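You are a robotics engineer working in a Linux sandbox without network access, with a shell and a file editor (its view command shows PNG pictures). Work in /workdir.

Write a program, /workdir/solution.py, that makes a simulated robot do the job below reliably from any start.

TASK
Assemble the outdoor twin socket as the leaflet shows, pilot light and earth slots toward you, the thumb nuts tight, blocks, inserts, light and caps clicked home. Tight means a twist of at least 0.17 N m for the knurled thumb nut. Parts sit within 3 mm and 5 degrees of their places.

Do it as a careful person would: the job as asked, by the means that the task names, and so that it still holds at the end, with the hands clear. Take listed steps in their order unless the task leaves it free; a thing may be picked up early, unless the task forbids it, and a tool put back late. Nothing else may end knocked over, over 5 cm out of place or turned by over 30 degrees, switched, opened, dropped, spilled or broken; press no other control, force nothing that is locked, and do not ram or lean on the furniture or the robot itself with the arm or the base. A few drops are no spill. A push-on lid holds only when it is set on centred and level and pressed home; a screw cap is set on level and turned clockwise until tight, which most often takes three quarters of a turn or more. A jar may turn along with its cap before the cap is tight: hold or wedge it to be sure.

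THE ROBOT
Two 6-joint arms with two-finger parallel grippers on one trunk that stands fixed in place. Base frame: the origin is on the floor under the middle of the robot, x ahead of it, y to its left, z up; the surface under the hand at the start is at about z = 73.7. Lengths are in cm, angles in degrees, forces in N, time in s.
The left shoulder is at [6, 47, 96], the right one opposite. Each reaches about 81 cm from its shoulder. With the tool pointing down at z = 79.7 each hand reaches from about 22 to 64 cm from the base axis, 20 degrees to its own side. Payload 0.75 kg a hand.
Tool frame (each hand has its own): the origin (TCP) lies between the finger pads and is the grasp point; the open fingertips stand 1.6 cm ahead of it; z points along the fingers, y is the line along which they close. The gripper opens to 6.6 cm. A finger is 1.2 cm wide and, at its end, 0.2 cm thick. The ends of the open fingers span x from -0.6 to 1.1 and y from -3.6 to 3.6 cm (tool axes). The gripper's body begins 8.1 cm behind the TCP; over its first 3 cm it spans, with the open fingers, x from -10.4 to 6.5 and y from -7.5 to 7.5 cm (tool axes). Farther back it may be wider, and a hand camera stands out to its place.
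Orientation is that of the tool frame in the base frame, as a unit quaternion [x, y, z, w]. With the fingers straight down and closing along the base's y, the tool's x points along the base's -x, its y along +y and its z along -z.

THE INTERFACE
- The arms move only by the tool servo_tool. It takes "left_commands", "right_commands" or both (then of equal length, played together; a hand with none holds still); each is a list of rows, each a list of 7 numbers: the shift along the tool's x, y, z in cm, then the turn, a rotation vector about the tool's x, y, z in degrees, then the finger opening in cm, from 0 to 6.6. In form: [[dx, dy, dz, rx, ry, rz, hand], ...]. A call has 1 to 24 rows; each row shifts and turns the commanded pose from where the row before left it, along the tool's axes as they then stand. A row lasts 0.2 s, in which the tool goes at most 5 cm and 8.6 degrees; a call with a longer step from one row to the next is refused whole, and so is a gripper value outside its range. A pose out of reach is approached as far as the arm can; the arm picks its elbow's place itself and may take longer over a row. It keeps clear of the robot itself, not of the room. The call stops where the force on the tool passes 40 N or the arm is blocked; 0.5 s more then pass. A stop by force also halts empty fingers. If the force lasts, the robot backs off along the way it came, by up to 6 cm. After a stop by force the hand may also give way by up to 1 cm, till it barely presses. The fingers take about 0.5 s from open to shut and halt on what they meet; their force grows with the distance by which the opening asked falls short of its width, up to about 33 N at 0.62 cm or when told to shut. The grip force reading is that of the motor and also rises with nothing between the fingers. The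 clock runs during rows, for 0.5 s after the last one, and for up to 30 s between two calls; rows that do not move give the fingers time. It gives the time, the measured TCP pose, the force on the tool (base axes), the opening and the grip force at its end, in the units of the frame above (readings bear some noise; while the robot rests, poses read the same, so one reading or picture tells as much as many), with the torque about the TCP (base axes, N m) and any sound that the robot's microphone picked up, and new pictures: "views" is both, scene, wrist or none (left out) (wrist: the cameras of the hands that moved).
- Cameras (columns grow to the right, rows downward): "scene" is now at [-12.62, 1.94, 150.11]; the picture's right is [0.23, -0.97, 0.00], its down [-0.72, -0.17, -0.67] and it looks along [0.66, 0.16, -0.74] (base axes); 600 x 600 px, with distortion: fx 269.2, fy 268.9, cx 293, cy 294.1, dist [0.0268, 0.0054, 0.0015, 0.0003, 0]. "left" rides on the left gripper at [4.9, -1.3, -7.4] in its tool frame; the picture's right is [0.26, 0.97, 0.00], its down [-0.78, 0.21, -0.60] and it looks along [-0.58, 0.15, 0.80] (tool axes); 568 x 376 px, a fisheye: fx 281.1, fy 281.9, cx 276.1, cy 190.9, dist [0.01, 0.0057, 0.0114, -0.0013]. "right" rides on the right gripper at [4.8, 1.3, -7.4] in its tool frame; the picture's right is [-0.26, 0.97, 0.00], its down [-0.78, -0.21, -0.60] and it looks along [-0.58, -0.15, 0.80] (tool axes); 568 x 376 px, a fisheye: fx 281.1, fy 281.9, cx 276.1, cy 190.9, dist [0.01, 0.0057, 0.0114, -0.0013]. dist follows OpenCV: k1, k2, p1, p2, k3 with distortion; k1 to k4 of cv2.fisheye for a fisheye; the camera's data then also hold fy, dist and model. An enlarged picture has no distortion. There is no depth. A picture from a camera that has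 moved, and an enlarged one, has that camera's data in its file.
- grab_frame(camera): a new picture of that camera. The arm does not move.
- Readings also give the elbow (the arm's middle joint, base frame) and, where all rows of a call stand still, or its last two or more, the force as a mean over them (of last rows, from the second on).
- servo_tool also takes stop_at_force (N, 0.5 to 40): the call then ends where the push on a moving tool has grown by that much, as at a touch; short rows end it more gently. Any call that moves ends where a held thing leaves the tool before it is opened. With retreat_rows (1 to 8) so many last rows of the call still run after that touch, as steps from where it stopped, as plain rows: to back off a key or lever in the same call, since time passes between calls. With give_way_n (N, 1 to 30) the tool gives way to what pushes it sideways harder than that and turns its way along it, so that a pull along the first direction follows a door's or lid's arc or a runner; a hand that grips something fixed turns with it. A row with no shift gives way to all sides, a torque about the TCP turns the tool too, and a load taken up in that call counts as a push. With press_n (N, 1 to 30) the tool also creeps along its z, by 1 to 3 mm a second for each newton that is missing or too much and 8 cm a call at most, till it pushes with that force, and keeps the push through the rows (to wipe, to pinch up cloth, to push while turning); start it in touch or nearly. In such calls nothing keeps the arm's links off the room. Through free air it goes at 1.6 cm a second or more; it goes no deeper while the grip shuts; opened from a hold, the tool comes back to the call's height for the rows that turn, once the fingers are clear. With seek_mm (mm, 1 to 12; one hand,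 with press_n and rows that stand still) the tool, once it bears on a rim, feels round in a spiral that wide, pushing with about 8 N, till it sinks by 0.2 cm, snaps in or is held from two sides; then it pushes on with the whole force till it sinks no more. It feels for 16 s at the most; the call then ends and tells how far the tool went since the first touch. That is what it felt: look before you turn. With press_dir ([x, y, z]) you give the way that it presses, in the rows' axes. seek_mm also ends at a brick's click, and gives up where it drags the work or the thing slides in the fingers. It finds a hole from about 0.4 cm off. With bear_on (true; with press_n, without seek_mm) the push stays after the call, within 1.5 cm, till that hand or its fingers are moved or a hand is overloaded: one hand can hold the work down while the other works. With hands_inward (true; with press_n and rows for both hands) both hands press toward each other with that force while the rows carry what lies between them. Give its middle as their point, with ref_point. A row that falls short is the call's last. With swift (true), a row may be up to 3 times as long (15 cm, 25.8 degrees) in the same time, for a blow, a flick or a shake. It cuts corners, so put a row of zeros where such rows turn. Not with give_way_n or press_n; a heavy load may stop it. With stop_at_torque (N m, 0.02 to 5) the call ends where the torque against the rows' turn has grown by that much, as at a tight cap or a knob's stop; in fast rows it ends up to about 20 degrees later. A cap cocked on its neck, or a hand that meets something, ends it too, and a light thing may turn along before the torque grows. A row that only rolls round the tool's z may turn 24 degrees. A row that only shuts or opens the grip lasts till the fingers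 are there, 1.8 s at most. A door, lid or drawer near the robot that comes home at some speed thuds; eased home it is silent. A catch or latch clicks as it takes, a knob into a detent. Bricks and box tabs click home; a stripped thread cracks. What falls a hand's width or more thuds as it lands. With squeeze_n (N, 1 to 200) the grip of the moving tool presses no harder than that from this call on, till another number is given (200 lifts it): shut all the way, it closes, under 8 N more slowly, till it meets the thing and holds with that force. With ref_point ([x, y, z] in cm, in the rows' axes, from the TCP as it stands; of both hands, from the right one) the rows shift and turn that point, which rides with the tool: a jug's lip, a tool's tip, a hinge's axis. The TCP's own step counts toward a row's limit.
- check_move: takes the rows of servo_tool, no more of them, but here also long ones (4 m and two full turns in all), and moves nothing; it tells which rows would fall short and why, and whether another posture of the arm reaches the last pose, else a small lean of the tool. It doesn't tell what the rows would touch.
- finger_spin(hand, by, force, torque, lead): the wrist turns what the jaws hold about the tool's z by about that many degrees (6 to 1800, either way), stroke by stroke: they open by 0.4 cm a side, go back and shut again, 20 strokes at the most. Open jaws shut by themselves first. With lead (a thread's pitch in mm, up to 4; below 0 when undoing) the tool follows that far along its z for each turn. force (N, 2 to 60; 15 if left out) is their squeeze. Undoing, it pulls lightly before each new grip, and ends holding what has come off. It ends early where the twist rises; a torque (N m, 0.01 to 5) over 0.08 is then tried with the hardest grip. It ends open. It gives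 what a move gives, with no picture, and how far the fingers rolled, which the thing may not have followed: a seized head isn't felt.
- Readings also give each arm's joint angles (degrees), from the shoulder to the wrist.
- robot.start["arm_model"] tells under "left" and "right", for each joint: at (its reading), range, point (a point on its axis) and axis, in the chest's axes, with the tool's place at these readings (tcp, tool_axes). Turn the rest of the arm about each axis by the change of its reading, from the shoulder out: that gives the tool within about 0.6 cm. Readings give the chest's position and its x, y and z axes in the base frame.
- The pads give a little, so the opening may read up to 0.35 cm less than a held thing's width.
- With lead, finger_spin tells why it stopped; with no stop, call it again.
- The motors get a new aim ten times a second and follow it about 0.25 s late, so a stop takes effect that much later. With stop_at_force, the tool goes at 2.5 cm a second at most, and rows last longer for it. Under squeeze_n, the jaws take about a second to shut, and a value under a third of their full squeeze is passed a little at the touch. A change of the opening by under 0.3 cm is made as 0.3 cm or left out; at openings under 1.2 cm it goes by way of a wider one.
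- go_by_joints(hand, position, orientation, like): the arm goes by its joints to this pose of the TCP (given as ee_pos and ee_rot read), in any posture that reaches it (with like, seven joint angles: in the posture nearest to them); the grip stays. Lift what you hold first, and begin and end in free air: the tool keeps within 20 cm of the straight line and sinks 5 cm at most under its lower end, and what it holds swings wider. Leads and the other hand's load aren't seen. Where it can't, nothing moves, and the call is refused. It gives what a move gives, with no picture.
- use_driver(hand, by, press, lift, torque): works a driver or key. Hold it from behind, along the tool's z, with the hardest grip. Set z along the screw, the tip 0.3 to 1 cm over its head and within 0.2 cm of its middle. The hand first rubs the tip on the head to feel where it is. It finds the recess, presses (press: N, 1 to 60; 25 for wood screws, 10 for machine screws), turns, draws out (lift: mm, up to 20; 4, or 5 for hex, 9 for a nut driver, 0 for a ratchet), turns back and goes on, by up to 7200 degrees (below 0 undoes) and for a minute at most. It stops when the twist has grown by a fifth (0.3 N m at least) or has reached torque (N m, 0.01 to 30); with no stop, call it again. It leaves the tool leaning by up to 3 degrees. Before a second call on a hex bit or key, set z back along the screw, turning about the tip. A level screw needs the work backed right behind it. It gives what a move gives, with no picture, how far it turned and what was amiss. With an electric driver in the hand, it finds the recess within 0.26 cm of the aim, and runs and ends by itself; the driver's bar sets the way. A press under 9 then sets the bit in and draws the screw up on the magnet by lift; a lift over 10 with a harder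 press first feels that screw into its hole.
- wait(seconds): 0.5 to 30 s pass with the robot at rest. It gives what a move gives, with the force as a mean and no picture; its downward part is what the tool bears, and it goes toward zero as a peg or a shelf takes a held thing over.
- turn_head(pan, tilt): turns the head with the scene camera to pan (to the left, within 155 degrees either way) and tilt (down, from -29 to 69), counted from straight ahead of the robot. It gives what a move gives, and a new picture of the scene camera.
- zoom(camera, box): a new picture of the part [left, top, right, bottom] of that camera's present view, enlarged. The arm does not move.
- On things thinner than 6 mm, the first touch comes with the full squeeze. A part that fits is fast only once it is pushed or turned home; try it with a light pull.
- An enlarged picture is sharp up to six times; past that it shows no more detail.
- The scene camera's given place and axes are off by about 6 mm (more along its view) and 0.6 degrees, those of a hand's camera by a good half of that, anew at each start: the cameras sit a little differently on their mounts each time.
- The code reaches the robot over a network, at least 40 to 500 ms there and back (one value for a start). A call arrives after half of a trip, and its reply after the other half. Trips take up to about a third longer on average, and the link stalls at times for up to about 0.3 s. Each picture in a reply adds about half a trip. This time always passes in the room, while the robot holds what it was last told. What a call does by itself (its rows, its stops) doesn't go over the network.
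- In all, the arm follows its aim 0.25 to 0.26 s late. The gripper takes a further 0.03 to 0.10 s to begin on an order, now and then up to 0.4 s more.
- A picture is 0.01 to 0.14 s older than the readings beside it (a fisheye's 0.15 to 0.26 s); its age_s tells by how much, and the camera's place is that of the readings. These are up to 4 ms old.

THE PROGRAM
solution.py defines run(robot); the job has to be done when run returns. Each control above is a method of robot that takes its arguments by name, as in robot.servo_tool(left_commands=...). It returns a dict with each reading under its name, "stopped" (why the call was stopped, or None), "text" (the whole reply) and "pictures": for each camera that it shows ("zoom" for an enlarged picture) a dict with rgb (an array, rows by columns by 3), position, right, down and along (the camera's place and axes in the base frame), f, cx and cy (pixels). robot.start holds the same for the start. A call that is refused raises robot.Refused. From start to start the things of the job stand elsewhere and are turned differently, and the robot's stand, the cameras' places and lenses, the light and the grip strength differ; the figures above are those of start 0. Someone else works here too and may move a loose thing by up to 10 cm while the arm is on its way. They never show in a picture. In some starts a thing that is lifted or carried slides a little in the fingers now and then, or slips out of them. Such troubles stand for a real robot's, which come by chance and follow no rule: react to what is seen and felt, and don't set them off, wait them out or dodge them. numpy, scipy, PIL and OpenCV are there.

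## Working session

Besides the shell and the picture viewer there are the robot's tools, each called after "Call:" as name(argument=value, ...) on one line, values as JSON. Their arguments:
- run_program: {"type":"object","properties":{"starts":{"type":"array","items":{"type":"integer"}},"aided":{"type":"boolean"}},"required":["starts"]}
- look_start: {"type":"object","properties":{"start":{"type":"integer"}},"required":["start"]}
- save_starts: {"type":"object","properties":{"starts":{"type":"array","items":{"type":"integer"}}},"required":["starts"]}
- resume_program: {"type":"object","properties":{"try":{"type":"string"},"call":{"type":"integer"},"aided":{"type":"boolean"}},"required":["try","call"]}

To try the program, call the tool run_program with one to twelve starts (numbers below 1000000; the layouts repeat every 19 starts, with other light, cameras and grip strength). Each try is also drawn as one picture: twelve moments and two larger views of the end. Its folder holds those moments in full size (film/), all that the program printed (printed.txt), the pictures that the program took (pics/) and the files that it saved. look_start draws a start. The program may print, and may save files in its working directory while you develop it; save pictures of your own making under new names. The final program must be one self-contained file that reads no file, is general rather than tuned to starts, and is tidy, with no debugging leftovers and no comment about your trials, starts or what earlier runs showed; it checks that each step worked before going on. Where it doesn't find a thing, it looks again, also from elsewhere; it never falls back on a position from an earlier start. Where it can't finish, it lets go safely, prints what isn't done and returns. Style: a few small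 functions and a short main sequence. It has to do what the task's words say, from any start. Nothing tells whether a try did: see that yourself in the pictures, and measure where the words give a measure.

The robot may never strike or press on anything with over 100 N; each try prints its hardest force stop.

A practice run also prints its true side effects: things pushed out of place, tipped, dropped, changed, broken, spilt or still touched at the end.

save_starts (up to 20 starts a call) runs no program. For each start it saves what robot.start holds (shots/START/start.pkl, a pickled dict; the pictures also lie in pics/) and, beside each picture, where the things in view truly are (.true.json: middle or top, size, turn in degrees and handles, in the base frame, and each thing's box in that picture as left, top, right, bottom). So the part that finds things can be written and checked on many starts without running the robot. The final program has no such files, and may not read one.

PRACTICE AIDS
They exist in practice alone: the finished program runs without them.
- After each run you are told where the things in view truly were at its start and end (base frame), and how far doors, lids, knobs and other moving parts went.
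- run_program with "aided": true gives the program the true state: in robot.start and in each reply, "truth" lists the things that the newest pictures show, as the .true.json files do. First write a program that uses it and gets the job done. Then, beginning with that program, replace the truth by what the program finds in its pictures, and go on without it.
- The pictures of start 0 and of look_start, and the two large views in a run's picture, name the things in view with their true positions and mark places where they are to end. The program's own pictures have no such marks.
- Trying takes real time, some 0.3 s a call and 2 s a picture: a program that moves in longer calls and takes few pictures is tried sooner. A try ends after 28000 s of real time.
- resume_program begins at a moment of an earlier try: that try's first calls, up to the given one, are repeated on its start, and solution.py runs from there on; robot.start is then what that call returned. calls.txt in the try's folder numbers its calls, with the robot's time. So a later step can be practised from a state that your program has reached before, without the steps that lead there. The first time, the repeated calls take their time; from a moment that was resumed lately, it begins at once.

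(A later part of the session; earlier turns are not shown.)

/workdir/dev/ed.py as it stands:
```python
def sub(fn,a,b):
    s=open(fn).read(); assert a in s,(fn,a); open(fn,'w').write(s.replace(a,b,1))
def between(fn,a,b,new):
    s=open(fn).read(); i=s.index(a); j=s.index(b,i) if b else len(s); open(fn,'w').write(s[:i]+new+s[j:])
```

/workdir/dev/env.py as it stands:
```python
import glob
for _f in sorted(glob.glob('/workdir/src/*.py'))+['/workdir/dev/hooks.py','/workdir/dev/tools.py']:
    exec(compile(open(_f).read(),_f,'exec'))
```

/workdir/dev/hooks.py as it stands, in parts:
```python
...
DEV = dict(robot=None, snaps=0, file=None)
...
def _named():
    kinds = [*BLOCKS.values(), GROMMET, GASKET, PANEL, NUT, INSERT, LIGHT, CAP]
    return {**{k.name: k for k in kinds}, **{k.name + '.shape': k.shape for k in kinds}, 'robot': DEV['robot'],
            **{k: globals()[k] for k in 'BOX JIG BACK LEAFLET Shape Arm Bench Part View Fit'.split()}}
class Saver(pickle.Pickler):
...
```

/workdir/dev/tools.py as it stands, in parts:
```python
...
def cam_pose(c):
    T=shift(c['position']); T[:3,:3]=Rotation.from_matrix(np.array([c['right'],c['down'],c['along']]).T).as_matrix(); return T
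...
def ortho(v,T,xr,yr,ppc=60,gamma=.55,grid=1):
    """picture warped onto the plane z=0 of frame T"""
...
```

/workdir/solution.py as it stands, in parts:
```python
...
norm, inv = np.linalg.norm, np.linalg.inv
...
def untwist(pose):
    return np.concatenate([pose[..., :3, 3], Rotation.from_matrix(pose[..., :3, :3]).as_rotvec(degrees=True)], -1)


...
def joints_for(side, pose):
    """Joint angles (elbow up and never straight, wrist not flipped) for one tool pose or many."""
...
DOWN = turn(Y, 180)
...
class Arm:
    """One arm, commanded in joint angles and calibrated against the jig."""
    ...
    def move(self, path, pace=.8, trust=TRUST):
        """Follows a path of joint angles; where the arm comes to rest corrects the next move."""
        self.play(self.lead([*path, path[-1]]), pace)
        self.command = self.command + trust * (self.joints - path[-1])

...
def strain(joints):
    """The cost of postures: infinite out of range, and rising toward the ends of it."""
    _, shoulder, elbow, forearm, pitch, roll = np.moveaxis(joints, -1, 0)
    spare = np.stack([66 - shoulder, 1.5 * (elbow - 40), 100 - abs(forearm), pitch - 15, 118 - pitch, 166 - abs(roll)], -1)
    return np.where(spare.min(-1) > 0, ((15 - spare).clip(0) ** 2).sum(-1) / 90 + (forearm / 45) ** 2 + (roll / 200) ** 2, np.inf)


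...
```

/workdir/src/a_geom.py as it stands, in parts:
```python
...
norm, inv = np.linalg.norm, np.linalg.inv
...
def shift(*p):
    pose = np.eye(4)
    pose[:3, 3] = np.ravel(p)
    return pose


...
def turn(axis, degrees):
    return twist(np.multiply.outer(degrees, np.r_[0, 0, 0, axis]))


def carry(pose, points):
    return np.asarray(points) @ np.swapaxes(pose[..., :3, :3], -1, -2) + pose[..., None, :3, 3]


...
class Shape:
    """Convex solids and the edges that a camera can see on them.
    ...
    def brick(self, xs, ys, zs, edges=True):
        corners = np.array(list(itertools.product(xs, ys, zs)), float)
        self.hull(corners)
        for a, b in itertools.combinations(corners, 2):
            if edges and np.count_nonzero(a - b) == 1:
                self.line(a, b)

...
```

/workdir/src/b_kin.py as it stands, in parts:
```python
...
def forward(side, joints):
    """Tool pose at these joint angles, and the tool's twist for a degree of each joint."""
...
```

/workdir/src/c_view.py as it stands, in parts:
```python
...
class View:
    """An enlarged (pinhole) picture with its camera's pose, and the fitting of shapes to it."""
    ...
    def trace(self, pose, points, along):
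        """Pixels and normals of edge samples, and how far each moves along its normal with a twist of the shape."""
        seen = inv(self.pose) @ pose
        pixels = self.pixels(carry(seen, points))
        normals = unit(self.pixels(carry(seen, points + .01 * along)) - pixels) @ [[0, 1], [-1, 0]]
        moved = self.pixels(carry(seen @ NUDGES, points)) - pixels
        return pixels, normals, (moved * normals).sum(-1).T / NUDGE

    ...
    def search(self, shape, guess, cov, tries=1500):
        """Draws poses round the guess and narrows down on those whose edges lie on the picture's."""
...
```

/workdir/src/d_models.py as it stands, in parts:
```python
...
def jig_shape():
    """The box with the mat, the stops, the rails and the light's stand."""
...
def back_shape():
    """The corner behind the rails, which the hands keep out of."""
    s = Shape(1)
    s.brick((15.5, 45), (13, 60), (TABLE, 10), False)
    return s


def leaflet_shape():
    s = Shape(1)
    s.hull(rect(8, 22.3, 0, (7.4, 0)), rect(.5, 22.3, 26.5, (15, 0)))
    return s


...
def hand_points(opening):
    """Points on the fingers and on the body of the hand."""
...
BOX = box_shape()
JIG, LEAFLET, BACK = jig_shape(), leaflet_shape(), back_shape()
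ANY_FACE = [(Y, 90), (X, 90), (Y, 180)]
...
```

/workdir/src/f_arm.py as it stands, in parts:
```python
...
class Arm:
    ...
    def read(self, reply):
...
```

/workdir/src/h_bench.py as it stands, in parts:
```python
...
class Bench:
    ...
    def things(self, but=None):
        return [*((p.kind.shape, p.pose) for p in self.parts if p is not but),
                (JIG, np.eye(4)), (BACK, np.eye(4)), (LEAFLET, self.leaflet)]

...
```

View /tmp/m.png

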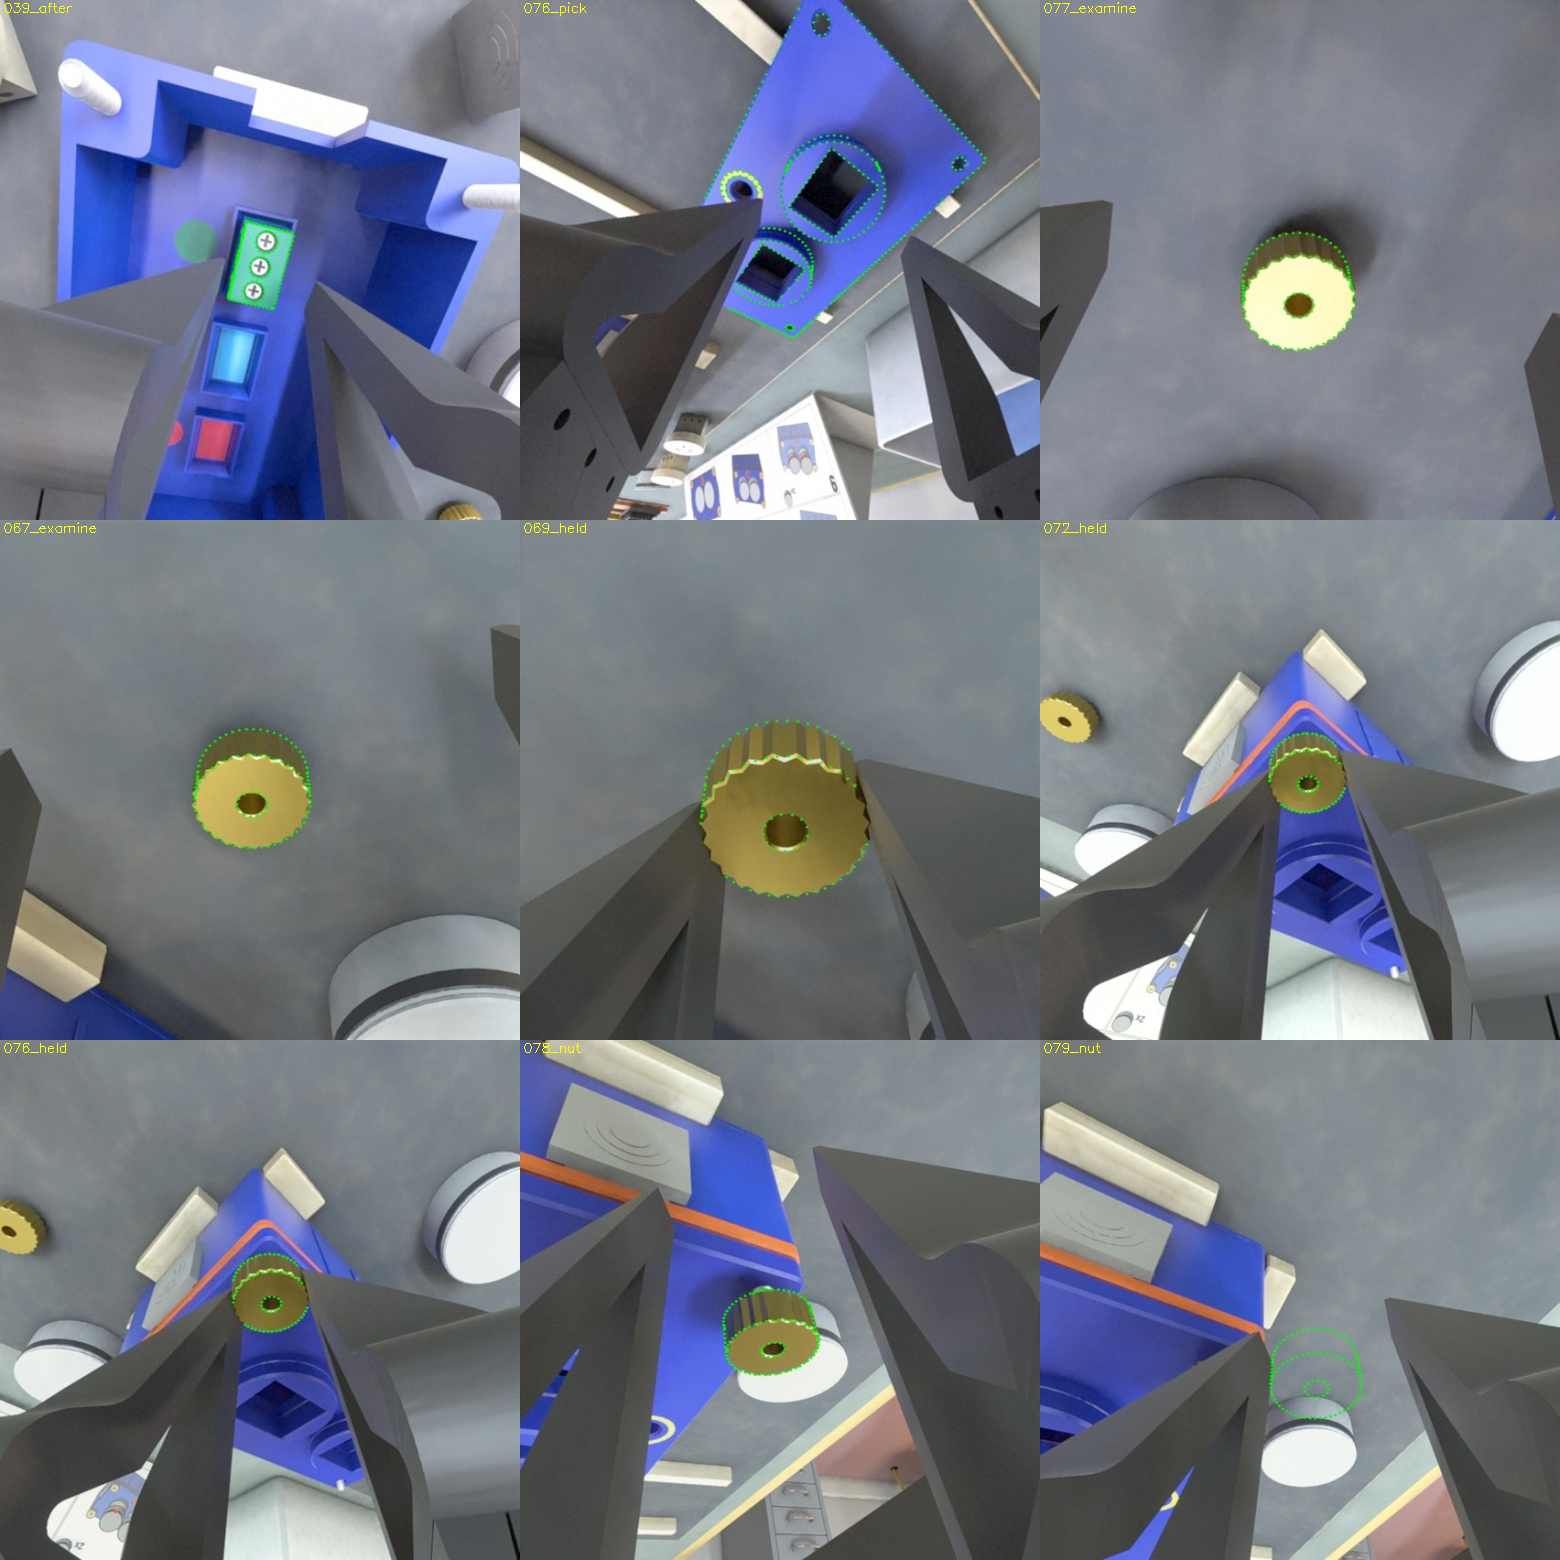

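```bash
cd /workdir && cat > /tmp/t.py <<'E'
exec(open('dev/env.py').read())
np.set_printoptions(precision=1)
tr=pickle.load(open('runs/016_start3/trace.pkl','rb'))
for s,n,c,q,f,t in tr:
    if n and 197<=n<=212: print(n,s,c,q,q-c,f)
E
python /tmp/t.py; sed -n 198,208p runs/016_start3/calls.txt | cut -c1-400; grep -E '^\[20[0-6] ' runs/016_start3/log.txt | cut -c1-300
```

```text
197 right [47.9 44.7 56.4  4.2 69.  -3.4] [48.4 45.9 56.3  4.2 69.8 -3.7] [ 0.5  1.2 -0.2 -0.   0.8 -0.3] [ 3.6  0.9 -7.5]
198 right [48.4 47.3 56.3  3.5 69.1 -3.1] [48.4 45.9 56.3  4.1 68.8 -3.2] [ 0.  -1.3  0.   0.6 -0.3 -0.1] [ 2.7  0.6 -2.5]
199 right [48.4 47.3 56.3  3.5 69.1 -3.1] [47.4 46.3 57.3  5.6 67.2 -6.1] [-1.  -0.9  1.   2.1 -1.9 -3. ] [-1.9  4.2  7.1]
201 right [ 53.4  54.6  43.6 -10.9  82.3 113.7] [ 52.8  52.9  45.2 -11.   81.  112.5] [-0.5 -1.7  1.6 -0.1 -1.3 -1.2] [-4.3  1.2  9.4]
202 right [ 53.4  54.6  43.6 -10.9  82.3 113.7] [ 51.8  54.1  45.  -11.3  81.7 112.7] [-1.5 -0.5  1.4 -0.4 -0.6 -1. ] [-3.8 -3.2  2.1]
203 right [ 45.5  56.3  39.5  12.3  85.5 -81.8] [ 42.5  56.1  41.3  11.1  85.3 -82.2] [-3.1 -0.3  1.8 -1.2 -0.2 -0.4] [-5.5 -7.1  0.9]
205 right [ 43.6  56.6  40.2  11.7  85.4 -82.1] [ 43.1  56.7  40.1  11.4  85.7 -82.5] [-0.4  0.1 -0.1 -0.3  0.2 -0.4] [1.7 1.6 0.5]
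206 right [ 53.4  55.8  41.2 -10.8  84.4 118.3] [ 52.2  54.9  43.1 -11.4  86.1 117. ] [-1.2 -0.9  1.9 -0.7  1.7 -1.3] [-15.2 -21.3   7. ]
207 right [ 53.4  55.8  41.2 -10.8  84.4 118.3] [ 52.7  55.2  42.6 -11.1  85.5 117.8] [-0.7 -0.6  1.4 -0.3  1.1 -0.5] [-10.2 -15.3   3.6]
208 right [ 45.5  56.3  39.5  12.3  85.5 -81.8] [ 44.4  55.9  40.1  11.6  85.8 -81.8] [-1.1 -0.4  0.6 -0.7  0.3 -0. ] [-3.3 -6.4 -0.8]
209 right [ 44.9  56.5  39.7  11.9  85.6 -81.8] [ 45.1  56.1  39.6  12.   86.1 -82.1] [ 0.2 -0.4 -0.   0.1  0.5 -0.3] [-4.6 -4.6  0.6]
210 right [ 53.4  55.8  41.2 -10.8  84.4 118.3] [ 53.5  55.3  41.6 -10.7  84.5 117.2] [ 0.2 -0.5  0.4  0.   0.1 -1.1] [-4.2 -6.2 -0.7]
211 right [ 53.4  55.8  41.2 -10.8  84.4 118.3] [ 53.7  55.3  41.6 -10.6  85.1 117.9] [ 0.4 -0.5  0.4  0.1  0.6 -0.4] [-4.6 -5.   4.7]
212 right [ 45.5  56.3  39.5  12.3  85.5 -81.8] [ 44.8  55.6  40.2  11.5  86.  -81.4] [-0.7 -0.7  0.7 -0.8  0.5  0.4] [ -6.1 -11.7   2.2]
198 418.4 s servo_tool
199 436.6 s servo_tool
200 436.8 s zoom
201 441.3 s servo_tool
202 442.9 s servo_tool
203 447.9 s servo_tool
204 448.1 s zoom
205 450.6 s servo_tool
206 455.4 s servo_tool
207 457.0 s servo_tool
208 462.2 s servo_tool
[200 437]    #076_held 0.80 [-0.03  0.   -0.    0.69  3.27 -0.08] w 2.06
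[200 437]    #077_box 0.58 415 [ 0.12 -0.04 -0.08 -0.07  0.05  0.34]
[200 437]    seen [ 0.22  0.12 -0.29 -2.07  1.44  1.19]
[200 437] IN nut seek
[200 437] arc 75.00 -115.00 tilt 11.70 [ 45.25  55.77  40.31  12.39  84.82 -81.8 ] [ 53.07  55.11  41.65 -10.81  84.22 118.27]
[201 441]   stroke 0 total 108 [   0.29   -0.07    0.37    0.67    0.35 -108.93] [-4.3  1.2  9.4] [0.04 0.1  0.08] 2.08
[204 448]    #078_nut 0.65 [ 0.25  0.09  0.45 -0.65  0.52 -0.  ]
[206 455]   stroke 1 total 298 [   0.23   -1.75   -0.4    -3.2    -2.46 -114.86] [-15.2 -21.3   7. ] [ 0.09 -0.17  0.24] 0.00
```

```bash
cd /workdir && ls -l --time-style=full-iso runs/016_start3/snaps/*.jpg | awk '{print $7,$9}' | sed -n '1~12p'; for s in 1 3 6 12; do ls -l --time-style=full-iso runs/016_start$s/{log.txt,solution.py,calls.txt,film.png} | awk '{print $7,$9}'; tail -1 runs/016_start$s/calls.txt; done; du -sh runs; df -h /workdir | tail -1; grep -h "robot's body" runs/01*/log.txt | wc -l
```

```text
02:34:44.522686489 runs/016_start3/snaps/001_fingers.jpg
02:35:18.450778936 runs/016_start3/snaps/013_fingers.jpg
02:35:45.800135828 runs/016_start3/snaps/025_examine.jpg
02:38:15.113204975 runs/016_start3/snaps/037_pick.jpg
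02:40:35.905260627 runs/016_start3/snaps/049_held.jpg
02:44:51.655445944 runs/016_start3/snaps/061_held.jpg
02:48:18.437908106 runs/016_start3/snaps/073_box.jpg
02:56:15.492743682 runs/016_start3/snaps/085_held.jpg
03:01:09.577037488 runs/016_start3/snaps/097_held.jpg
03:06:43.180890139 runs/016_start3/snaps/109_pick.jpg
03:12:40.294473177 runs/016_start3/snaps/121_held.jpg
03:17:37.460204076 runs/016_start3/snaps/133_held.jpg
00:00:00.000000000 runs/016_start1/calls.txt
00:00:00.000000000 runs/016_start1/film.png
02:57:56.136803259 runs/016_start1/log.txt
02:33:14.280588633 runs/016_start1/solution.py
431 678.3 s servo_tool
00:00:00.000000000 runs/016_start3/calls.txt
00:00:00.000000000 runs/016_start3/film.png
03:17:59.158624776 runs/016_start3/log.txt
02:33:14.274900509 runs/016_start3/solution.py
474 966.3 s servo_tool
00:00:00.000000000 runs/016_start6/calls.txt
00:00:00.000000000 runs/016_start6/film.png
02:49:23.192781624 runs/016_start6/log.txt
02:33:14.585332581 runs/016_start6/solution.py
326 574.9 s servo_tool
00:00:00.000000000 runs/016_start12/calls.txt
00:00:00.000000000 runs/016_start12/film.png
02:58:43.833535404 runs/016_start12/log.txt
02:33:14.450117134 runs/016_start12/solution.py
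290 551.3 s servo_tool
1.2G	runs
/dev/vda        252G  2.7G   79G   4% /
21
```

View /workdir/runs/016_start6/film.png

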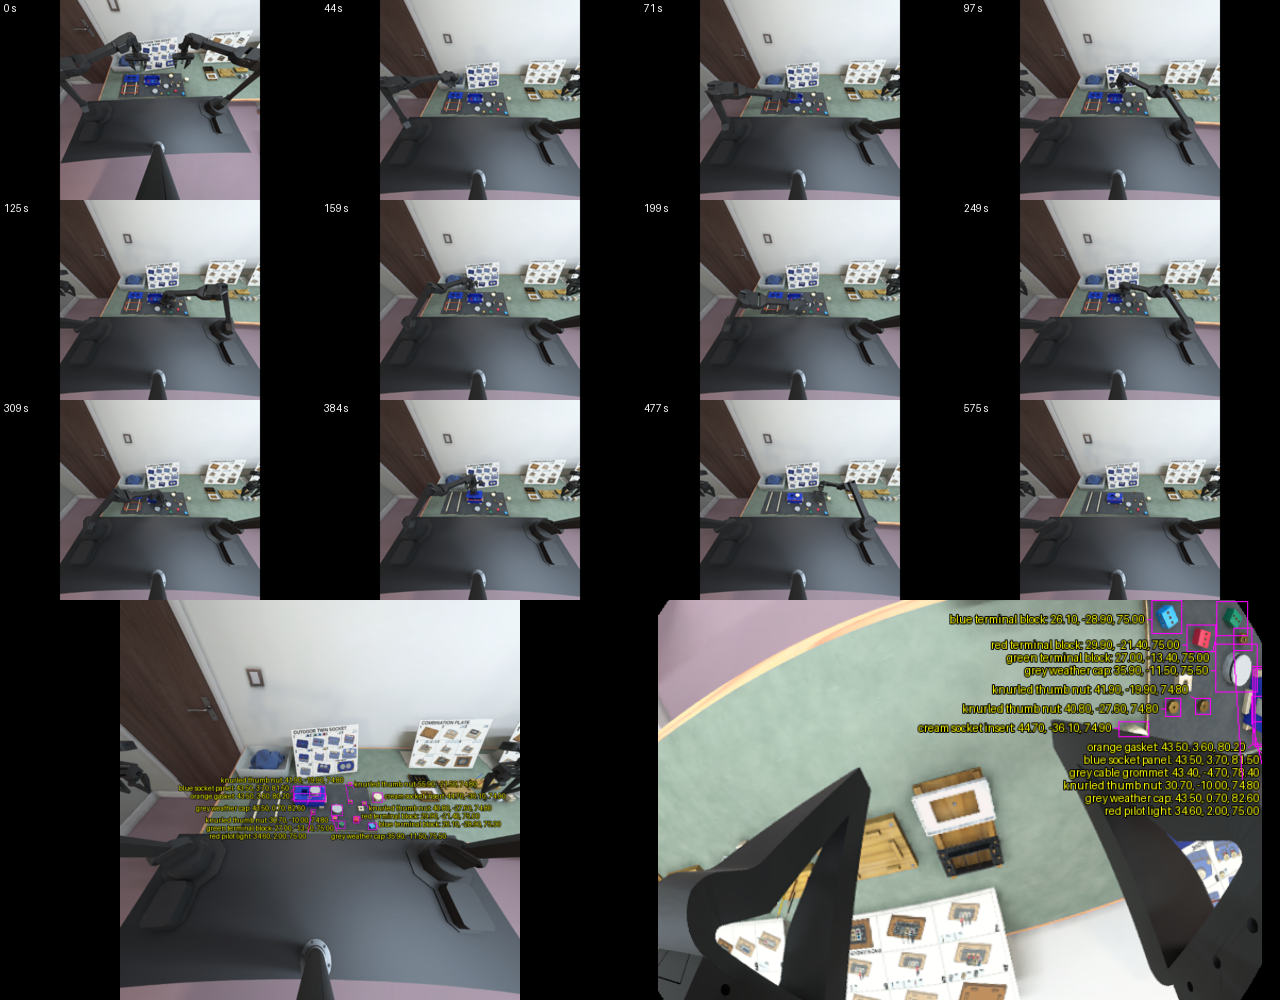

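```bash
cd /workdir && cat > /tmp/t.py <<'E'
exec(open('dev/env.py').read())
np.set_printoptions(precision=1)
st=pickle.load(open('shots/6/start.pkl','rb')); p=st['pictures']['scene']
K=np.array([[p['f'],0,p['cx']],[0,p['fy'],p['cy']],[0,0,1]]); p2=dict(p); p2['rgb']=cv2.undistort(p['rgb'],K,np.array(p['dist']))
v=View(p2,cam_pose(p))
cv2.imwrite('/tmp/m.png',ortho(v,shift(0,0,83.3)@turn(Z,-90),(-70,70),(-10,40),ppc=9,grid=5))
for run,calls in (('016_start6',(61,63,66,70,94,96,97,280,282,283)),('016_start1',(63,65,66,67,68))):
    tr=pickle.load(open(f'runs/{run}/trace.pkl','rb'))
    for s,n,c,q,f,t in tr:
        if n in calls:
            T=forward(s,q)[0]; b=hand_points(3.)[1]; P=carry(T,b); d=np.maximum(P[:,0]-17,P[:,2]-83.3); k=np.argsort(d)[:2]
            print(n,s,q,'tcp',T[:3,3],'z',T[:3,2].round(2),'wrist',carry(T,[[0,0,-20]])[0],'|',b[k[0]],P[k[0]],b[k[1]],P[k[1]])
E
python /tmp/t.py
```

```text
61 right [ 77.9  39.6  94.  -38.3  78.4 130. ] tcp [ 25.7 -12.6  80.7] z [ 0.5 -0.5 -0.7] wrist [15.5 -2.5 94.6] | [ 6.3 -2.2 -9.5] [15.6 -7.5 83.2] [ 6.3 -2.2 -7. ] [16.9 -8.7 81.5]
63 right [ 77.9  39.6  94.  -38.3  78.4 130. ] tcp [ 25.7 -12.6  80.7] z [ 0.5 -0.5 -0.7] wrist [15.5 -2.5 94.6] | [ 6.3 -2.2 -9.5] [15.6 -7.5 83.2] [ 6.3 -2.2 -7. ] [16.9 -8.7 81.5]
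66 right [ 77.9  39.6  94.  -38.3  78.4 130. ] tcp [ 25.7 -12.6  80.7] z [ 0.5 -0.5 -0.7] wrist [15.5 -2.5 94.6] | [ 6.3 -2.2 -9.5] [15.6 -7.5 83.2] [ 6.3 -2.2 -7. ] [16.9 -8.7 81.5]
70 right [ 77.9  39.6  94.  -38.3  78.4 130. ] tcp [ 25.7 -12.6  80.7] z [ 0.5 -0.5 -0.7] wrist [15.5 -2.5 94.6] | [ 6.3 -2.2 -9.5] [15.6 -7.5 83.2] [ 6.3 -2.2 -7. ] [16.9 -8.7 81.5]
94 left [-72.9  44.7  77.3  48.7  47.3  90.9] tcp [33.3 -4.4 81.9] z [ 0.6 -0.1 -0.8] wrist [20.9 -1.5 97.3] | [-10.8   2.6 -13. ] [16.6 -2.9 85. ] [-10.8   0.  -13. ] [17.2 -0.3 85. ]
96 left [-72.9  44.7  77.3  48.7  47.3  90.9] tcp [33.3 -4.4 81.9] z [ 0.6 -0.1 -0.8] wrist [20.9 -1.5 97.3] | [-10.8   2.6 -13. ] [16.6 -2.9 85. ] [-10.8   0.  -13. ] [17.2 -0.3 85. ]
97 left [-72.9  44.7  77.3  48.7  48.1  90.7] tcp [33.4 -4.1 81.9] z [ 0.6 -0.1 -0.8] wrist [20.9 -1.5 97.3] | [-10.8   2.6 -13. ] [16.6 -2.8 84.9] [-10.8   0.  -13. ] [17.2 -0.3 85. ]
280 right [ 79.3  56.5  53.  -40.1  68.1 -87.9] tcp [28.7  8.6 81.8] z [ 0.6  0.  -0.8] wrist [16.5  8.6 97.6] | [-10.8  -2.6  -8.7] [14.8 10.9 82. ] [-10.8   0.   -8.7] [14.8  8.3 82.1]
282 right [ 79.3  56.5  53.1 -40.1  67.9 -87.9] tcp [28.7  8.7 81.7] z [ 0.6  0.  -0.8] wrist [16.5  8.6 97.6] | [-10.8  -2.6  -8.7] [14.8 10.9 82. ] [-10.8   0.   -8.7] [14.8  8.3 82.1]
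283 right [ 79.2  56.5  53.1 -40.1  68.9 -87.5] tcp [28.7  8.3 81.7] z [ 0.6 -0.  -0.8] wrist [16.6  8.6 97.6] | [-10.8  -2.6  -8.7] [14.8 10.7 82. ] [-10.8   0.   -8.7] [14.9  8.1 82.1]
65 right [ 75.   47.1  94.9 -49.6  79.1 145.7] tcp [ 30.  -15.4  77.6] z [ 0.6 -0.6 -0.5] wrist [17.5 -4.  88.4] | [  3.7  -1.5 -17. ] [16.9 -5.5 83.7] [  1.5  -3.7 -13. ] [ 18.8 -10.2  83.4]
66 right [ 75.   47.8  94.8 -49.7  78.9 145.8] tcp [ 29.9 -15.4  77.2] z [ 0.6 -0.6 -0.5] wrist [17.5 -4.1 87.9] | [  3.7  -1.5 -17. ] [16.8 -5.6 83.2] [  1.5  -3.7 -17. ] [16.3 -8.  85.1]
67 right [ 75.   47.8  94.8 -49.7  78.9 145.8] tcp [ 29.9 -15.4  77.2] z [ 0.6 -0.6 -0.5] wrist [17.5 -4.1 87.9] | [  3.7  -1.5 -17. ] [16.8 -5.6 83.2] [  1.5  -3.7 -13. ] [ 18.8 -10.3  82.9]
68 right [ 74.9  43.9  95.9 -49.1  80.4 143.9] tcp [ 29.9 -15.4  79.7] z [ 0.6 -0.6 -0.5] wrist [17.6 -4.1 90.6] | [  1.5  -3.7 -13. ] [ 18.8 -10.2  85.5] [ 2.3 -7.5 -7.5] [ 19.3 -15.9  81.9]
```

View /tmp/m.png

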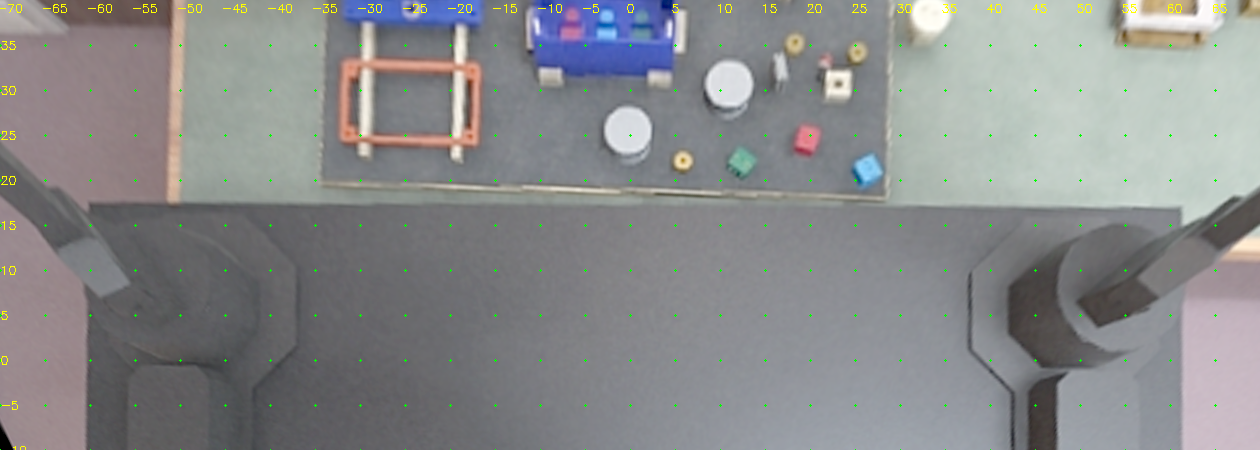

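```bash
cd /workdir && cat > dev/e11.py <<'E'

def run(robot):
    import re
    DEV['robot'] = None
    arms = [Arm(robot, s) for s in ('left', 'right')]
    for a in arms: a.move([a.rest])
    out = []; rng = np.random.default_rng(int(abs(robot.start['left_ee_pos'][0] * 100)))
    for arm in arms:
        sg = 1 if arm.side == 'left' else -1
        arm.move([joints_for(arm.side, shift(36, sg * 10, 95) @ DOWN)]); n = 0
        while n < 130:
            T = shift(rng.uniform(21, 33), sg * rng.uniform(-8, 35), 75) @ turn(Z, rng.uniform(-180, 180)) @ turn(Y, rng.uniform(0, 55)) @ turn(Z, rng.choice([0, 180]) + rng.normal() * 10) @ DOWN
            Ts = np.array([shift(0, 0, h) @ T for h in np.linspace(13.2, 0, 23)])
            P = carry(T, hand_points(4.)[1])
            if not np.isfinite(strain(joints_for(arm.side, Ts))).all() or np.maximum(P[:, 0] - 17, P[:, 2] - 83.3).min() > 3: continue
            n += 1; seq = [forward(arm.side, arm.command)[0], *Ts]
            rows = [[*map(float, untwist(inv(a) @ b)), 4.] for a, b in zip(seq, seq[1:])]
            try: text = robot.check_move(**{arm.side + '_commands': rows})['text']
            except robot.Refused as e: text = 'REFUSED ' + str(e)
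            out.append((arm.side, Ts, text))
        arm.move([arm.rest])
    pickle.dump(out, open('body.pkl', 'wb'))
E
cat src/*.py dev/hooks.py dev/e11.py > solution.py
```

```text
(no output)
```

Call:
run_program(starts=[6], aided=true)

```text
start 6: the program ran to its end; ended at 76 s after 266 calls; force stops 0; side effects: none; picture: runs/017_start6/film.png
truly, at the start (base frame, cm): orange gasket middle [34.1, 27.8, 75.6], turned -91.0 degrees; blue socket panel middle [49.1, 27.5, 76.4], turned -91.0 degrees; grey cable grommet middle [37.6, -17.7, 75.7], turned 99.0 degrees; grey cable grommet middle [55.2, 2.0, 75.7], turned -87.0 degrees; red terminal block middle [29.9, -21.4, 75.0], turned 163.0 degrees; blue terminal block middle [26.1, -28.9, 75.0], turned 27.0 degrees; green terminal block middle [27.0, -13.4, 75.0], turned -125.0 degrees; knurled thumb nut middle [55.9, -21.5, 74.8], turned 80.0 degrees; knurled thumb nut middle [27.1, -6.0, 74.8], turned 77.0 degrees; knurled thumb nut middle [41.9, -19.9, 74.8], turned -101.0 degrees; knurled thumb nut middle [40.8, -27.6, 74.8], turned 56.0 degrees; cream socket insert middle [44.7, -36.1, 74.9], turned 8.0 degrees; grey weather cap middle [35.9, -11.5, 75.5], turned 82.0 degrees; cream socket insert middle [49.8, -18.4, 75.9], turned -116.0 degrees; grey weather cap middle [30.2, 0.8, 75.5], turned -150.0 degrees; red pilot light middle [39.1, -23.4, 75.0], turned -19.0 degrees
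truly, at the end (base frame, cm): orange gasket middle [34.1, 27.8, 75.6], turned -91.0 degrees; blue socket panel middle [49.1, 27.5, 76.4], turned -91.0 degrees; grey cable grommet middle [37.6, -17.7, 75.7], turned 99.0 degrees; grey cable grommet middle [55.2, 2.0, 75.7], turned -87.0 degrees; red terminal block middle [29.9, -21.4, 75.0], turned 163.0 degrees; blue terminal block middle [26.1, -28.9, 75.0], turned 27.0 degrees; green terminal block middle [27.0, -13.4, 75.0], turned -125.0 degrees; knurled thumb nut middle [55.9, -21.5, 74.8], turned 80.0 degrees; knurled thumb nut middle [27.1, -6.0, 74.8], turned 77.0 degrees; knurled thumb nut middle [41.9, -19.9, 74.8], turned -101.0 degrees; knurled thumb nut middle [40.8, -27.6, 74.8], turned 56.0 degrees; cream socket insert middle [44.7, -36.1, 74.9], turned 8.0 degrees; grey weather cap middle [35.9, -11.5, 75.5], turned 82.0 degrees; cream socket insert middle [49.8, -18.4, 75.9], turned -116.0 degrees; grey weather cap middle [30.2, 0.8, 75.5], turned -150.0 degrees; red pilot light middle [39.1, -23.4, 75.0], turned -19.0 degrees
```

```bash
cd /workdir && cat > /tmp/t.py <<'E'
exec(open('dev/env.py').read())
import re
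np.set_printoptions(precision=1)
out=pickle.load(open('runs/017_start6/body.pkl','rb'))
print(out[0][2][:500]); print(out[3][2][:500])
res=[]
b=hand_points(4.)[1]
def dist(T):
    P=carry(T,b); d=np.c_[P[:,0]-17,P[:,2]-83.3]; d=norm(d.clip(0),axis=1)+d.max(1).clip(None,0); return d.min(),b[d.argmin()],P[d.argmin()][[0,2]]
ok=[]
for s,Ts,t in out:
    m=re.search(r'rows? (\d+)',t)
    if 'body' in t: 
        k=int(m.group(1))-1; res.append((dist(Ts[k]),k))
    else: ok.append(min(dist(T)[0] for T in Ts))
res.sort(key=lambda r:-r[0][0])
for r in res[:22]: print(r)
print(len(res),np.percentile([r[0][0] for r in res],[5,25,50,75,95]),len(ok),np.sort(ok)[:20])
E
python /tmp/t.py
```

```text
every row is in reach
left hand would fall short: row 13, 14, 15, 16, 17, 18, 19, 20, 21, 22, 23 (row 13: the arm would meet the robot's body; short by 0.8 cm and 0.0 degrees; no clear posture reaches the last pose from here; it does with the tool turned by [2.0, 25.0, -16.0] degrees about the base axes)
((np.float64(5.537546080644386), array([ 2.7, -3.6, -5.3]), array([17.8, 88.8])), 9)
((np.float64(5.1510959130299145), array([ 2.7, -3.6, -5.3]), array([17.5, 88.4])), 9)
((np.float64(4.92062866279306), array([ 2.7, -3.6, -5.3]), array([20.2, 87. ])), 11)
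((np.float64(4.649010492301117), array([ 0. ,  7.5, -7.5]), array([17.4, 87.9])), 13)
((np.float64(4.499888186471755), array([ 2.7, -3.6, -5.3]), array([17.4, 87.8])), 8)
((np.float64(4.0861293532046865), array([ 2.7,  3.6, -5.3]), array([18.3, 87.2])), 10)
((np.float64(4.046206068923776), array([ 2.7,  3.6, -5.3]), array([17.6, 87.3])), 11)
((np.float64(3.665375195360278), array([ 2.3, -7.5, -7.5]), array([17.3, 87. ])), 14)
((np.float64(3.6610244848790217), array([-10.8,   2.6,  -8.7]), array([11.9, 87. ])), 12)
((np.float64(3.6549489416971697), array([ 0. , -7.5, -7.5]), array([18.2, 86.8])), 15)
((np.float64(3.600449686700557), array([ 2.7, -3.6, -5.3]), array([16.2, 86.9])), 9)
((np.float64(3.5157301237659806), array([ 2.7, -3.6, -5.3]), array([17.9, 86.7])), 12)
((np.float64(3.5054637158212216), array([-2.3, -7.5, -7.5]), array([14.7, 86.8])), 11)
((np.float64(3.4234089104293943), array([ 2.7, -3.6, -5.3]), array([18.1, 86.5])), 10)
((np.float64(3.141069699226318), array([ 2.7,  3.6, -5.3]), array([17.5, 86.4])), 12)
((np.float64(2.954572318027644), array([ 2.7, -3.6, -5.3]), array([16.6, 86.3])), 11)
((np.float64(2.9519899863518533), array([ 2.3,  7.5, -7.5]), array([18.9, 85.5])), 14)
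((np.float64(2.810968076574028), array([-2.3, -7.5, -7.5]), array([15.1, 86.1])), 15)
((np.float64(2.7899434724278933), array([-2.3,  7.5, -7.5]), array([14.9, 86.1])), 15)
((np.float64(2.6648118933526357), array([ 2.7, -3.6, -5.3]), array([19.6, 84. ])), 14)
((np.float64(2.576422801812152), array([ 2.7, -3.6, -5.3]), array([18.3, 85.5])), 14)
((np.float64(2.5751781857893405), array([ 2.3, -7.5, -7.5]), array([15.7, 85.9])), 14)
136 [-1.8 -1.1 -0.1  1.4  3.8] 124 [-6.2 -5.2 -4.6 -4.1 -3.7 -3.  -2.9 -2.9 -2.8 -2.7 -2.7 -2.3 -2.  -1.4 -1.2 -1.2 -1.1 -0.8 -0.8 -0.7]
```

```bash
cd /workdir && cat > /tmp/t.py <<'E'
exec(open('dev/env.py').read())
import re
from scipy.optimize import least_squares
np.set_printoptions(precision=1)
out=pickle.load(open('runs/017_start6/body.pkl','rb'))
B=[];OK=[];A=[]
for s,Ts,t in out:
    m=re.search(r'\(row (\d+):.*?short by ([\d.]+) cm',t)
    if 'body' in t:
        k=int(m.group(1))-1
        if k==0: continue
        B.append(shift(0,0,.3)@Ts[k]); OK+=list(Ts[:k]); A.append((s,joints_for(s,Ts[k])))
    else: OK+=list(Ts)
B=np.array(B);OK=np.array(OK)
b=hand_points(4.)[1]
def dd(T,pts,e=17,top=83.3):
    P=carry(T,pts); d=np.stack([P[...,0]-e,P[...,2]-top,-P[...,2]+top-2],-1); return norm(d.clip(0),axis=-1)+d.max(-1).clip(None,0)
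d=dd(B,b).min(1)
for k in np.argsort(-d)[:14]: print(A[k],B[k][:3,3],B[k][:3,2].round(2),B[k][:3,0].round(2),d[k].round(1))
best=None
for trial in range(25):
    r=np.random.default_rng(trial); n=6
    p0=np.c_[r.normal(size=(n,2))*(5,3),r.uniform(-20,0,n),r.uniform(2,5,n)].ravel()
    def f(p):
        S=p.reshape(-1,4); g=lambda T:(dd(T,S[:,:3])-S[:,3]).min(1)
        return np.r_[g(B),.5*g(OK[::2]).clip(None,0),.01*p]
    s=least_squares(f,p0,loss='soft_l1',max_nfev=40)
    if best is None or s.cost<best.cost: best=s
print(best.cost,best.x.reshape(-1,4)); print(np.percentile(best.fun[:len(B)],[0,5,25,50,75,95,100]))
E
python /tmp/t.py
```

```text
('left', array([-60.3,  22.5, 109. ,  -4.3,  68.1,  -6.1])) [21.  17.8 83.1] [-0.2  0.3 -0.9] [-0.6  0.7  0.3] 5.8
('right', array([ 34. ,  -6.8, 149.9,  15.4,  36.4,  83.5])) [ 21.6 -32.7  83.1] [-0.1  0.1 -1. ] [-0.5  0.9  0.2] 5.4
('left', array([-72.1,  33.1,  90. ,   4. ,  58.4,  59. ])) [21.2  3.6 81.9] [ 0.1  0.  -1. ] [0.7 0.7 0.1] 5.2
('right', array([ 58.5,  13.9, 127.3,   6.8,  39.1, -91. ])) [ 21.3 -19.1  80.7] [-0.1  0.  -1. ] [ 0.8 -0.6 -0.1] 4.9
('right', array([ 57.9,   4.2, 135.3, -12.6,  52.5, 149.5])) [ 21.6 -28.7  83.7] [ 0.  -0.2 -1. ] [-0.1  1.  -0.3] 4.8
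('left', array([ -62.5,   14. ,  122.1,    2.9,   49.6, -163. ])) [21.4 19.1 82.5] [-0.   0.1 -1. ] [ 0.1 -1.  -0.1] 4.4
('left', array([ -68.8,   38.1,   82.7,  -16.8,   46.8, -118.6])) [21.5 -4.5 81.9] [-0.1 -0.3 -0.9] [-0.5 -0.8  0.3] 4.3
('left', array([-71.8,  48. ,  65.5,  -3.4,  62.8,  52.3])) [22.2 -5.7 80.1] [-0.  -0.1 -1. ] [ 0.5  0.8 -0.1] 4.0
('left', array([-69.3,  15.9, 123.4,  17.3,  46.2,  68.8])) [21.3 18.5 81.3] [ 0.2  0.1 -1. ] [0.8 0.5 0.2] 4.0
('left', array([-53.8,  19.4, 123.3, -23.6,  40.6, 102. ])) [21.6 16.9 79.5] [-0.2 -0.1 -1. ] [ 0.7  0.7 -0.3] 3.9
('right', array([ 76.4,  46.5,  64.9, -12.4,  86.6, 139.9])) [21.4 -1.6 83.1] [ 0.1 -0.3 -0.9] [-0.5  0.8 -0.4] 3.9
('left', array([-72.2,  54.3,  52.1,   0.9,  89.7,  -5.1])) [21.9 -1.5 81.3] [-0.1  0.3 -1. ] [-0.4  0.9  0.3] 3.8
('left', array([-73.9,  50. ,  61.2,   7.9,  91.1,   3.6])) [21.8  2.4 81.9] [ 0.   0.4 -0.9] [-0.2  0.9  0.4] 3.8
('right', array([ 61.4,  12.5, 126.1, -10. ,  54.5, 158.8])) [ 21.8 -23.9  82.5] [ 0.  -0.3 -1. ] [ 0.   1.  -0.3] 3.7
14.412688968330537 [[  0.1   0.1  -0.4   4.4]
 [  2.3  -1.2  -9.6   3.7]
 [  0.5   5.   -5.    2.1]
 [  0.1   8.4  -8.2   0.5]
 [ -0.   -4.1  -5.4   3. ]
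 [-11.2  -0.  -11.    0.2]]
[-0.9 -0.6 -0.2  0.1  0.3  0.7  2. ]
```

```bash
cd /workdir && cat > /tmp/t2.py <<'E'
s=open('/tmp/t.py').read(); exec(s[:s.index('d=dd(B,b)')])
m=B[:,0,3]>24; mo=OK[:,0,3]>24
for e in (17,18,18.5,19,19.5):
  for top in (84.5,85,85.5,86,86.5):
    hit=lambda T:((carry(T,b)[...,0]<e)&(carry(T,b)[...,2]<top)).any(1)
    print(e,top,'missed',(~hit(B[m])).sum(),'of',m.sum(),'false',hit(OK[mo]).sum(),'of',mo.sum())
E
python /tmp/t2.py
```

```text
17 84.5 missed 8 of 56 false 325 of 2984
17 85 missed 5 of 56 false 389 of 2984
17 85.5 missed 4 of 56 false 455 of 2984
17 86 missed 2 of 56 false 522 of 2984
17 86.5 missed 2 of 56 false 594 of 2984
18 84.5 missed 3 of 56 false 465 of 2984
18 85 missed 1 of 56 false 543 of 2984
18 85.5 missed 1 of 56 false 624 of 2984
18 86 missed 1 of 56 false 700 of 2984
18 86.5 missed 1 of 56 false 785 of 2984
18.5 84.5 missed 1 of 56 false 514 of 2984
18.5 85 missed 0 of 56 false 599 of 2984
18.5 85.5 missed 0 of 56 false 689 of 2984
18.5 86 missed 0 of 56 false 774 of 2984
18.5 86.5 missed 0 of 56 false 864 of 2984
19 84.5 missed 1 of 56 false 640 of 2984
19 85 missed 0 of 56 false 739 of 2984
19 85.5 missed 0 of 56 false 846 of 2984
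19 86 missed 0 of 56 false 941 of 2984
19 86.5 missed 0 of 56 false 1045 of 2984
19.5 84.5 missed 1 of 56 false 739 of 2984
19.5 85 missed 0 of 56 false 846 of 2984
19.5 85.5 missed 0 of 56 false 962 of 2984
19.5 86 missed 0 of 56 false 1067 of 2984
19.5 86.5 missed 0 of 56 false 1181 of 2984
```

```bash
cd /workdir && python - <<'E'
exec(open('dev/ed.py').read())
sub('src/d_models.py','''def leaflet_shape():''','''def body_shape():
    """The plate that carries the arms, in the base frame, with the margin that the robot keeps from it."""
    s = Shape(1)
    s.brick((-10, 18.2), (-62, 62), (80, 84.7), False)
    return s


def leaflet_shape():''')
sub('src/d_models.py','JIG, LEAFLET, BACK = jig_shape(), leaflet_shape(), back_shape()','JIG, LEAFLET, BACK, BODY = jig_shape(), leaflet_shape(), back_shape(), body_shape()')
sub('src/h_bench.py','(LEAFLET, self.leaflet)]','(LEAFLET, self.leaflet), *((BODY, arm.base) for arm in self.arms)]')
sub('dev/hooks.py',"'BOX JIG BACK LEAFLET","'BODY BOX JIG BACK LEAFLET")
E
cat > /tmp/t.py <<'E'
exec(open('dev/env.py').read())
import json
print(open('shots/0/pics/000_scene.true.json').read()[:900] if glob.glob('shots/0/pics/*.true.json') else glob.glob('shots/0/*'))
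E
python /tmp/t.py; cat dev/t_survey.py
```

```text
{"time_s": 0.0, "things": [{"name": "orange gasket", "centre": [34.6, 40.2, 76.2], "size": [17.0, 10.0, 0.5], "yaw": -87.0, "tilt": 0, "foot_top_z": [75.9, 76.4], "box": [187, 308, 245, 339]}, {"name": "blue socket panel", "centre": [49.6, 40.9, 76.9], "size": [17.0, 10.0, 2.0], "yaw": -87.0, "tilt": 0, "foot_top_z": [75.9, 77.9], "box": [206, 278, 257, 304]}, {"name": "grey cable grommet", "centre": [38.6, 28.5, 76.3], "size": [1.1, 3.2, 3.1], "yaw": -88.0, "tilt": 0, "foot_top_z": [74.7, 77.8], "box": [250, 312, 257, 326]}, {"name": "grey cable grommet", "centre": [62.0, 11.9, 74.3], "size": [1.1, 3.2, 3.1], "yaw": -5.0, "tilt": 90, "foot_top_z": [73.7, 74.8], "box": [309, 280, 319, 288]}, {"name": "red terminal block", "centre": [34.0, -9.8, 75.5], "size": [2.6, 1.6, 2.4], "yaw": 95.0, "tilt": 90, "foot_top_z": [74.7, 76.3], "box": [362, 350, 373, 360]}, {"name": "blue terminal block"
exec(open('/workdir/dev/env.py').read())
for st in map(int,sys.argv[1:]):
    S=survey(st); tr=things(S[0]); J=true_jig(tr)
    p=S[1]['pictures']['zoom']; v=View(p,picture_pose(p)); f=v.locate(JIG,J,doubt([1,1,1,.6,.6,1]))
    LF=find_leaflet(View(p,inv(f.pose)@picture_pose(p))); cov=[]
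    V=[View(s['pictures']['zoom'],inv(f.pose)@picture_pose(s['pictures']['zoom']),cov) for s in S[2:5]]
    sights=[]
    for v in V:
        for sh,T in ((PANEL.shape,shift(5,24,1.2)),(GASKET.shape,shift(-10,24,1.2)),(JIG,np.eye(4)),(LEAFLET,LF)): v.explain(sh,T)
    for x in (-13,1,14):
        for y in range(-40,20,14):
            c=np.array([x,y,0.]); sights.append((min(V,key=lambda v:abs(v.project([c])[0]-300).max()),c,7.5))
    t0=time.time(); print('start',st,untwist(LF)[[0,1,5]]); line=''
    for k,n in [(b,1) for b in BLOCKS.values()]+[(LIGHT,1),(NUT,4),(CAP,2),(INSERT,2),(GROMMET,2)]:
        t1=time.time(); fits=spot(k,sights,n+2,3); out=[]
        for g in fits:
            if not any(same_place(k,g.pose,o.pose) for o in out): out.append(g)
        T=[t for t in tr if is_kind(t,k)]; txt=[]
        for g in out:
            m=middle_of(k,g.pose); e=[norm(carry(inv(J),[t['centre']])[0]-m) for t in T]; i=np.argmin(e)
            txt.append('%.2f/%.2f'%(g.score,g.match)+(' e%.1f t%d'%(e[i],angle(g.pose[:3,2],Z)-T[i]['tilt']) if e[i]<2 else ' FALSE(%d,%d)'%(m[0],m[1])))
        good=[x for x in txt[:len(T)] if 'FALSE' not in x and abs(int(x.split('t')[1]))<9 and float(x.split('e')[1][:3])<.75]
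        if len(good)<n or float(good[-1][:4])<.25 or (len(txt)>n and float(txt[n].split('/')[0])>.2): print('  ',k.name[:7],len(T),' | '.join(txt[:n+1]))
        for g in out[:n]:
            if g.score>.25:
                for v in V: v.explain(k.shape,g.pose)
    print('   %.0fs'%(time.time()-t0))
```

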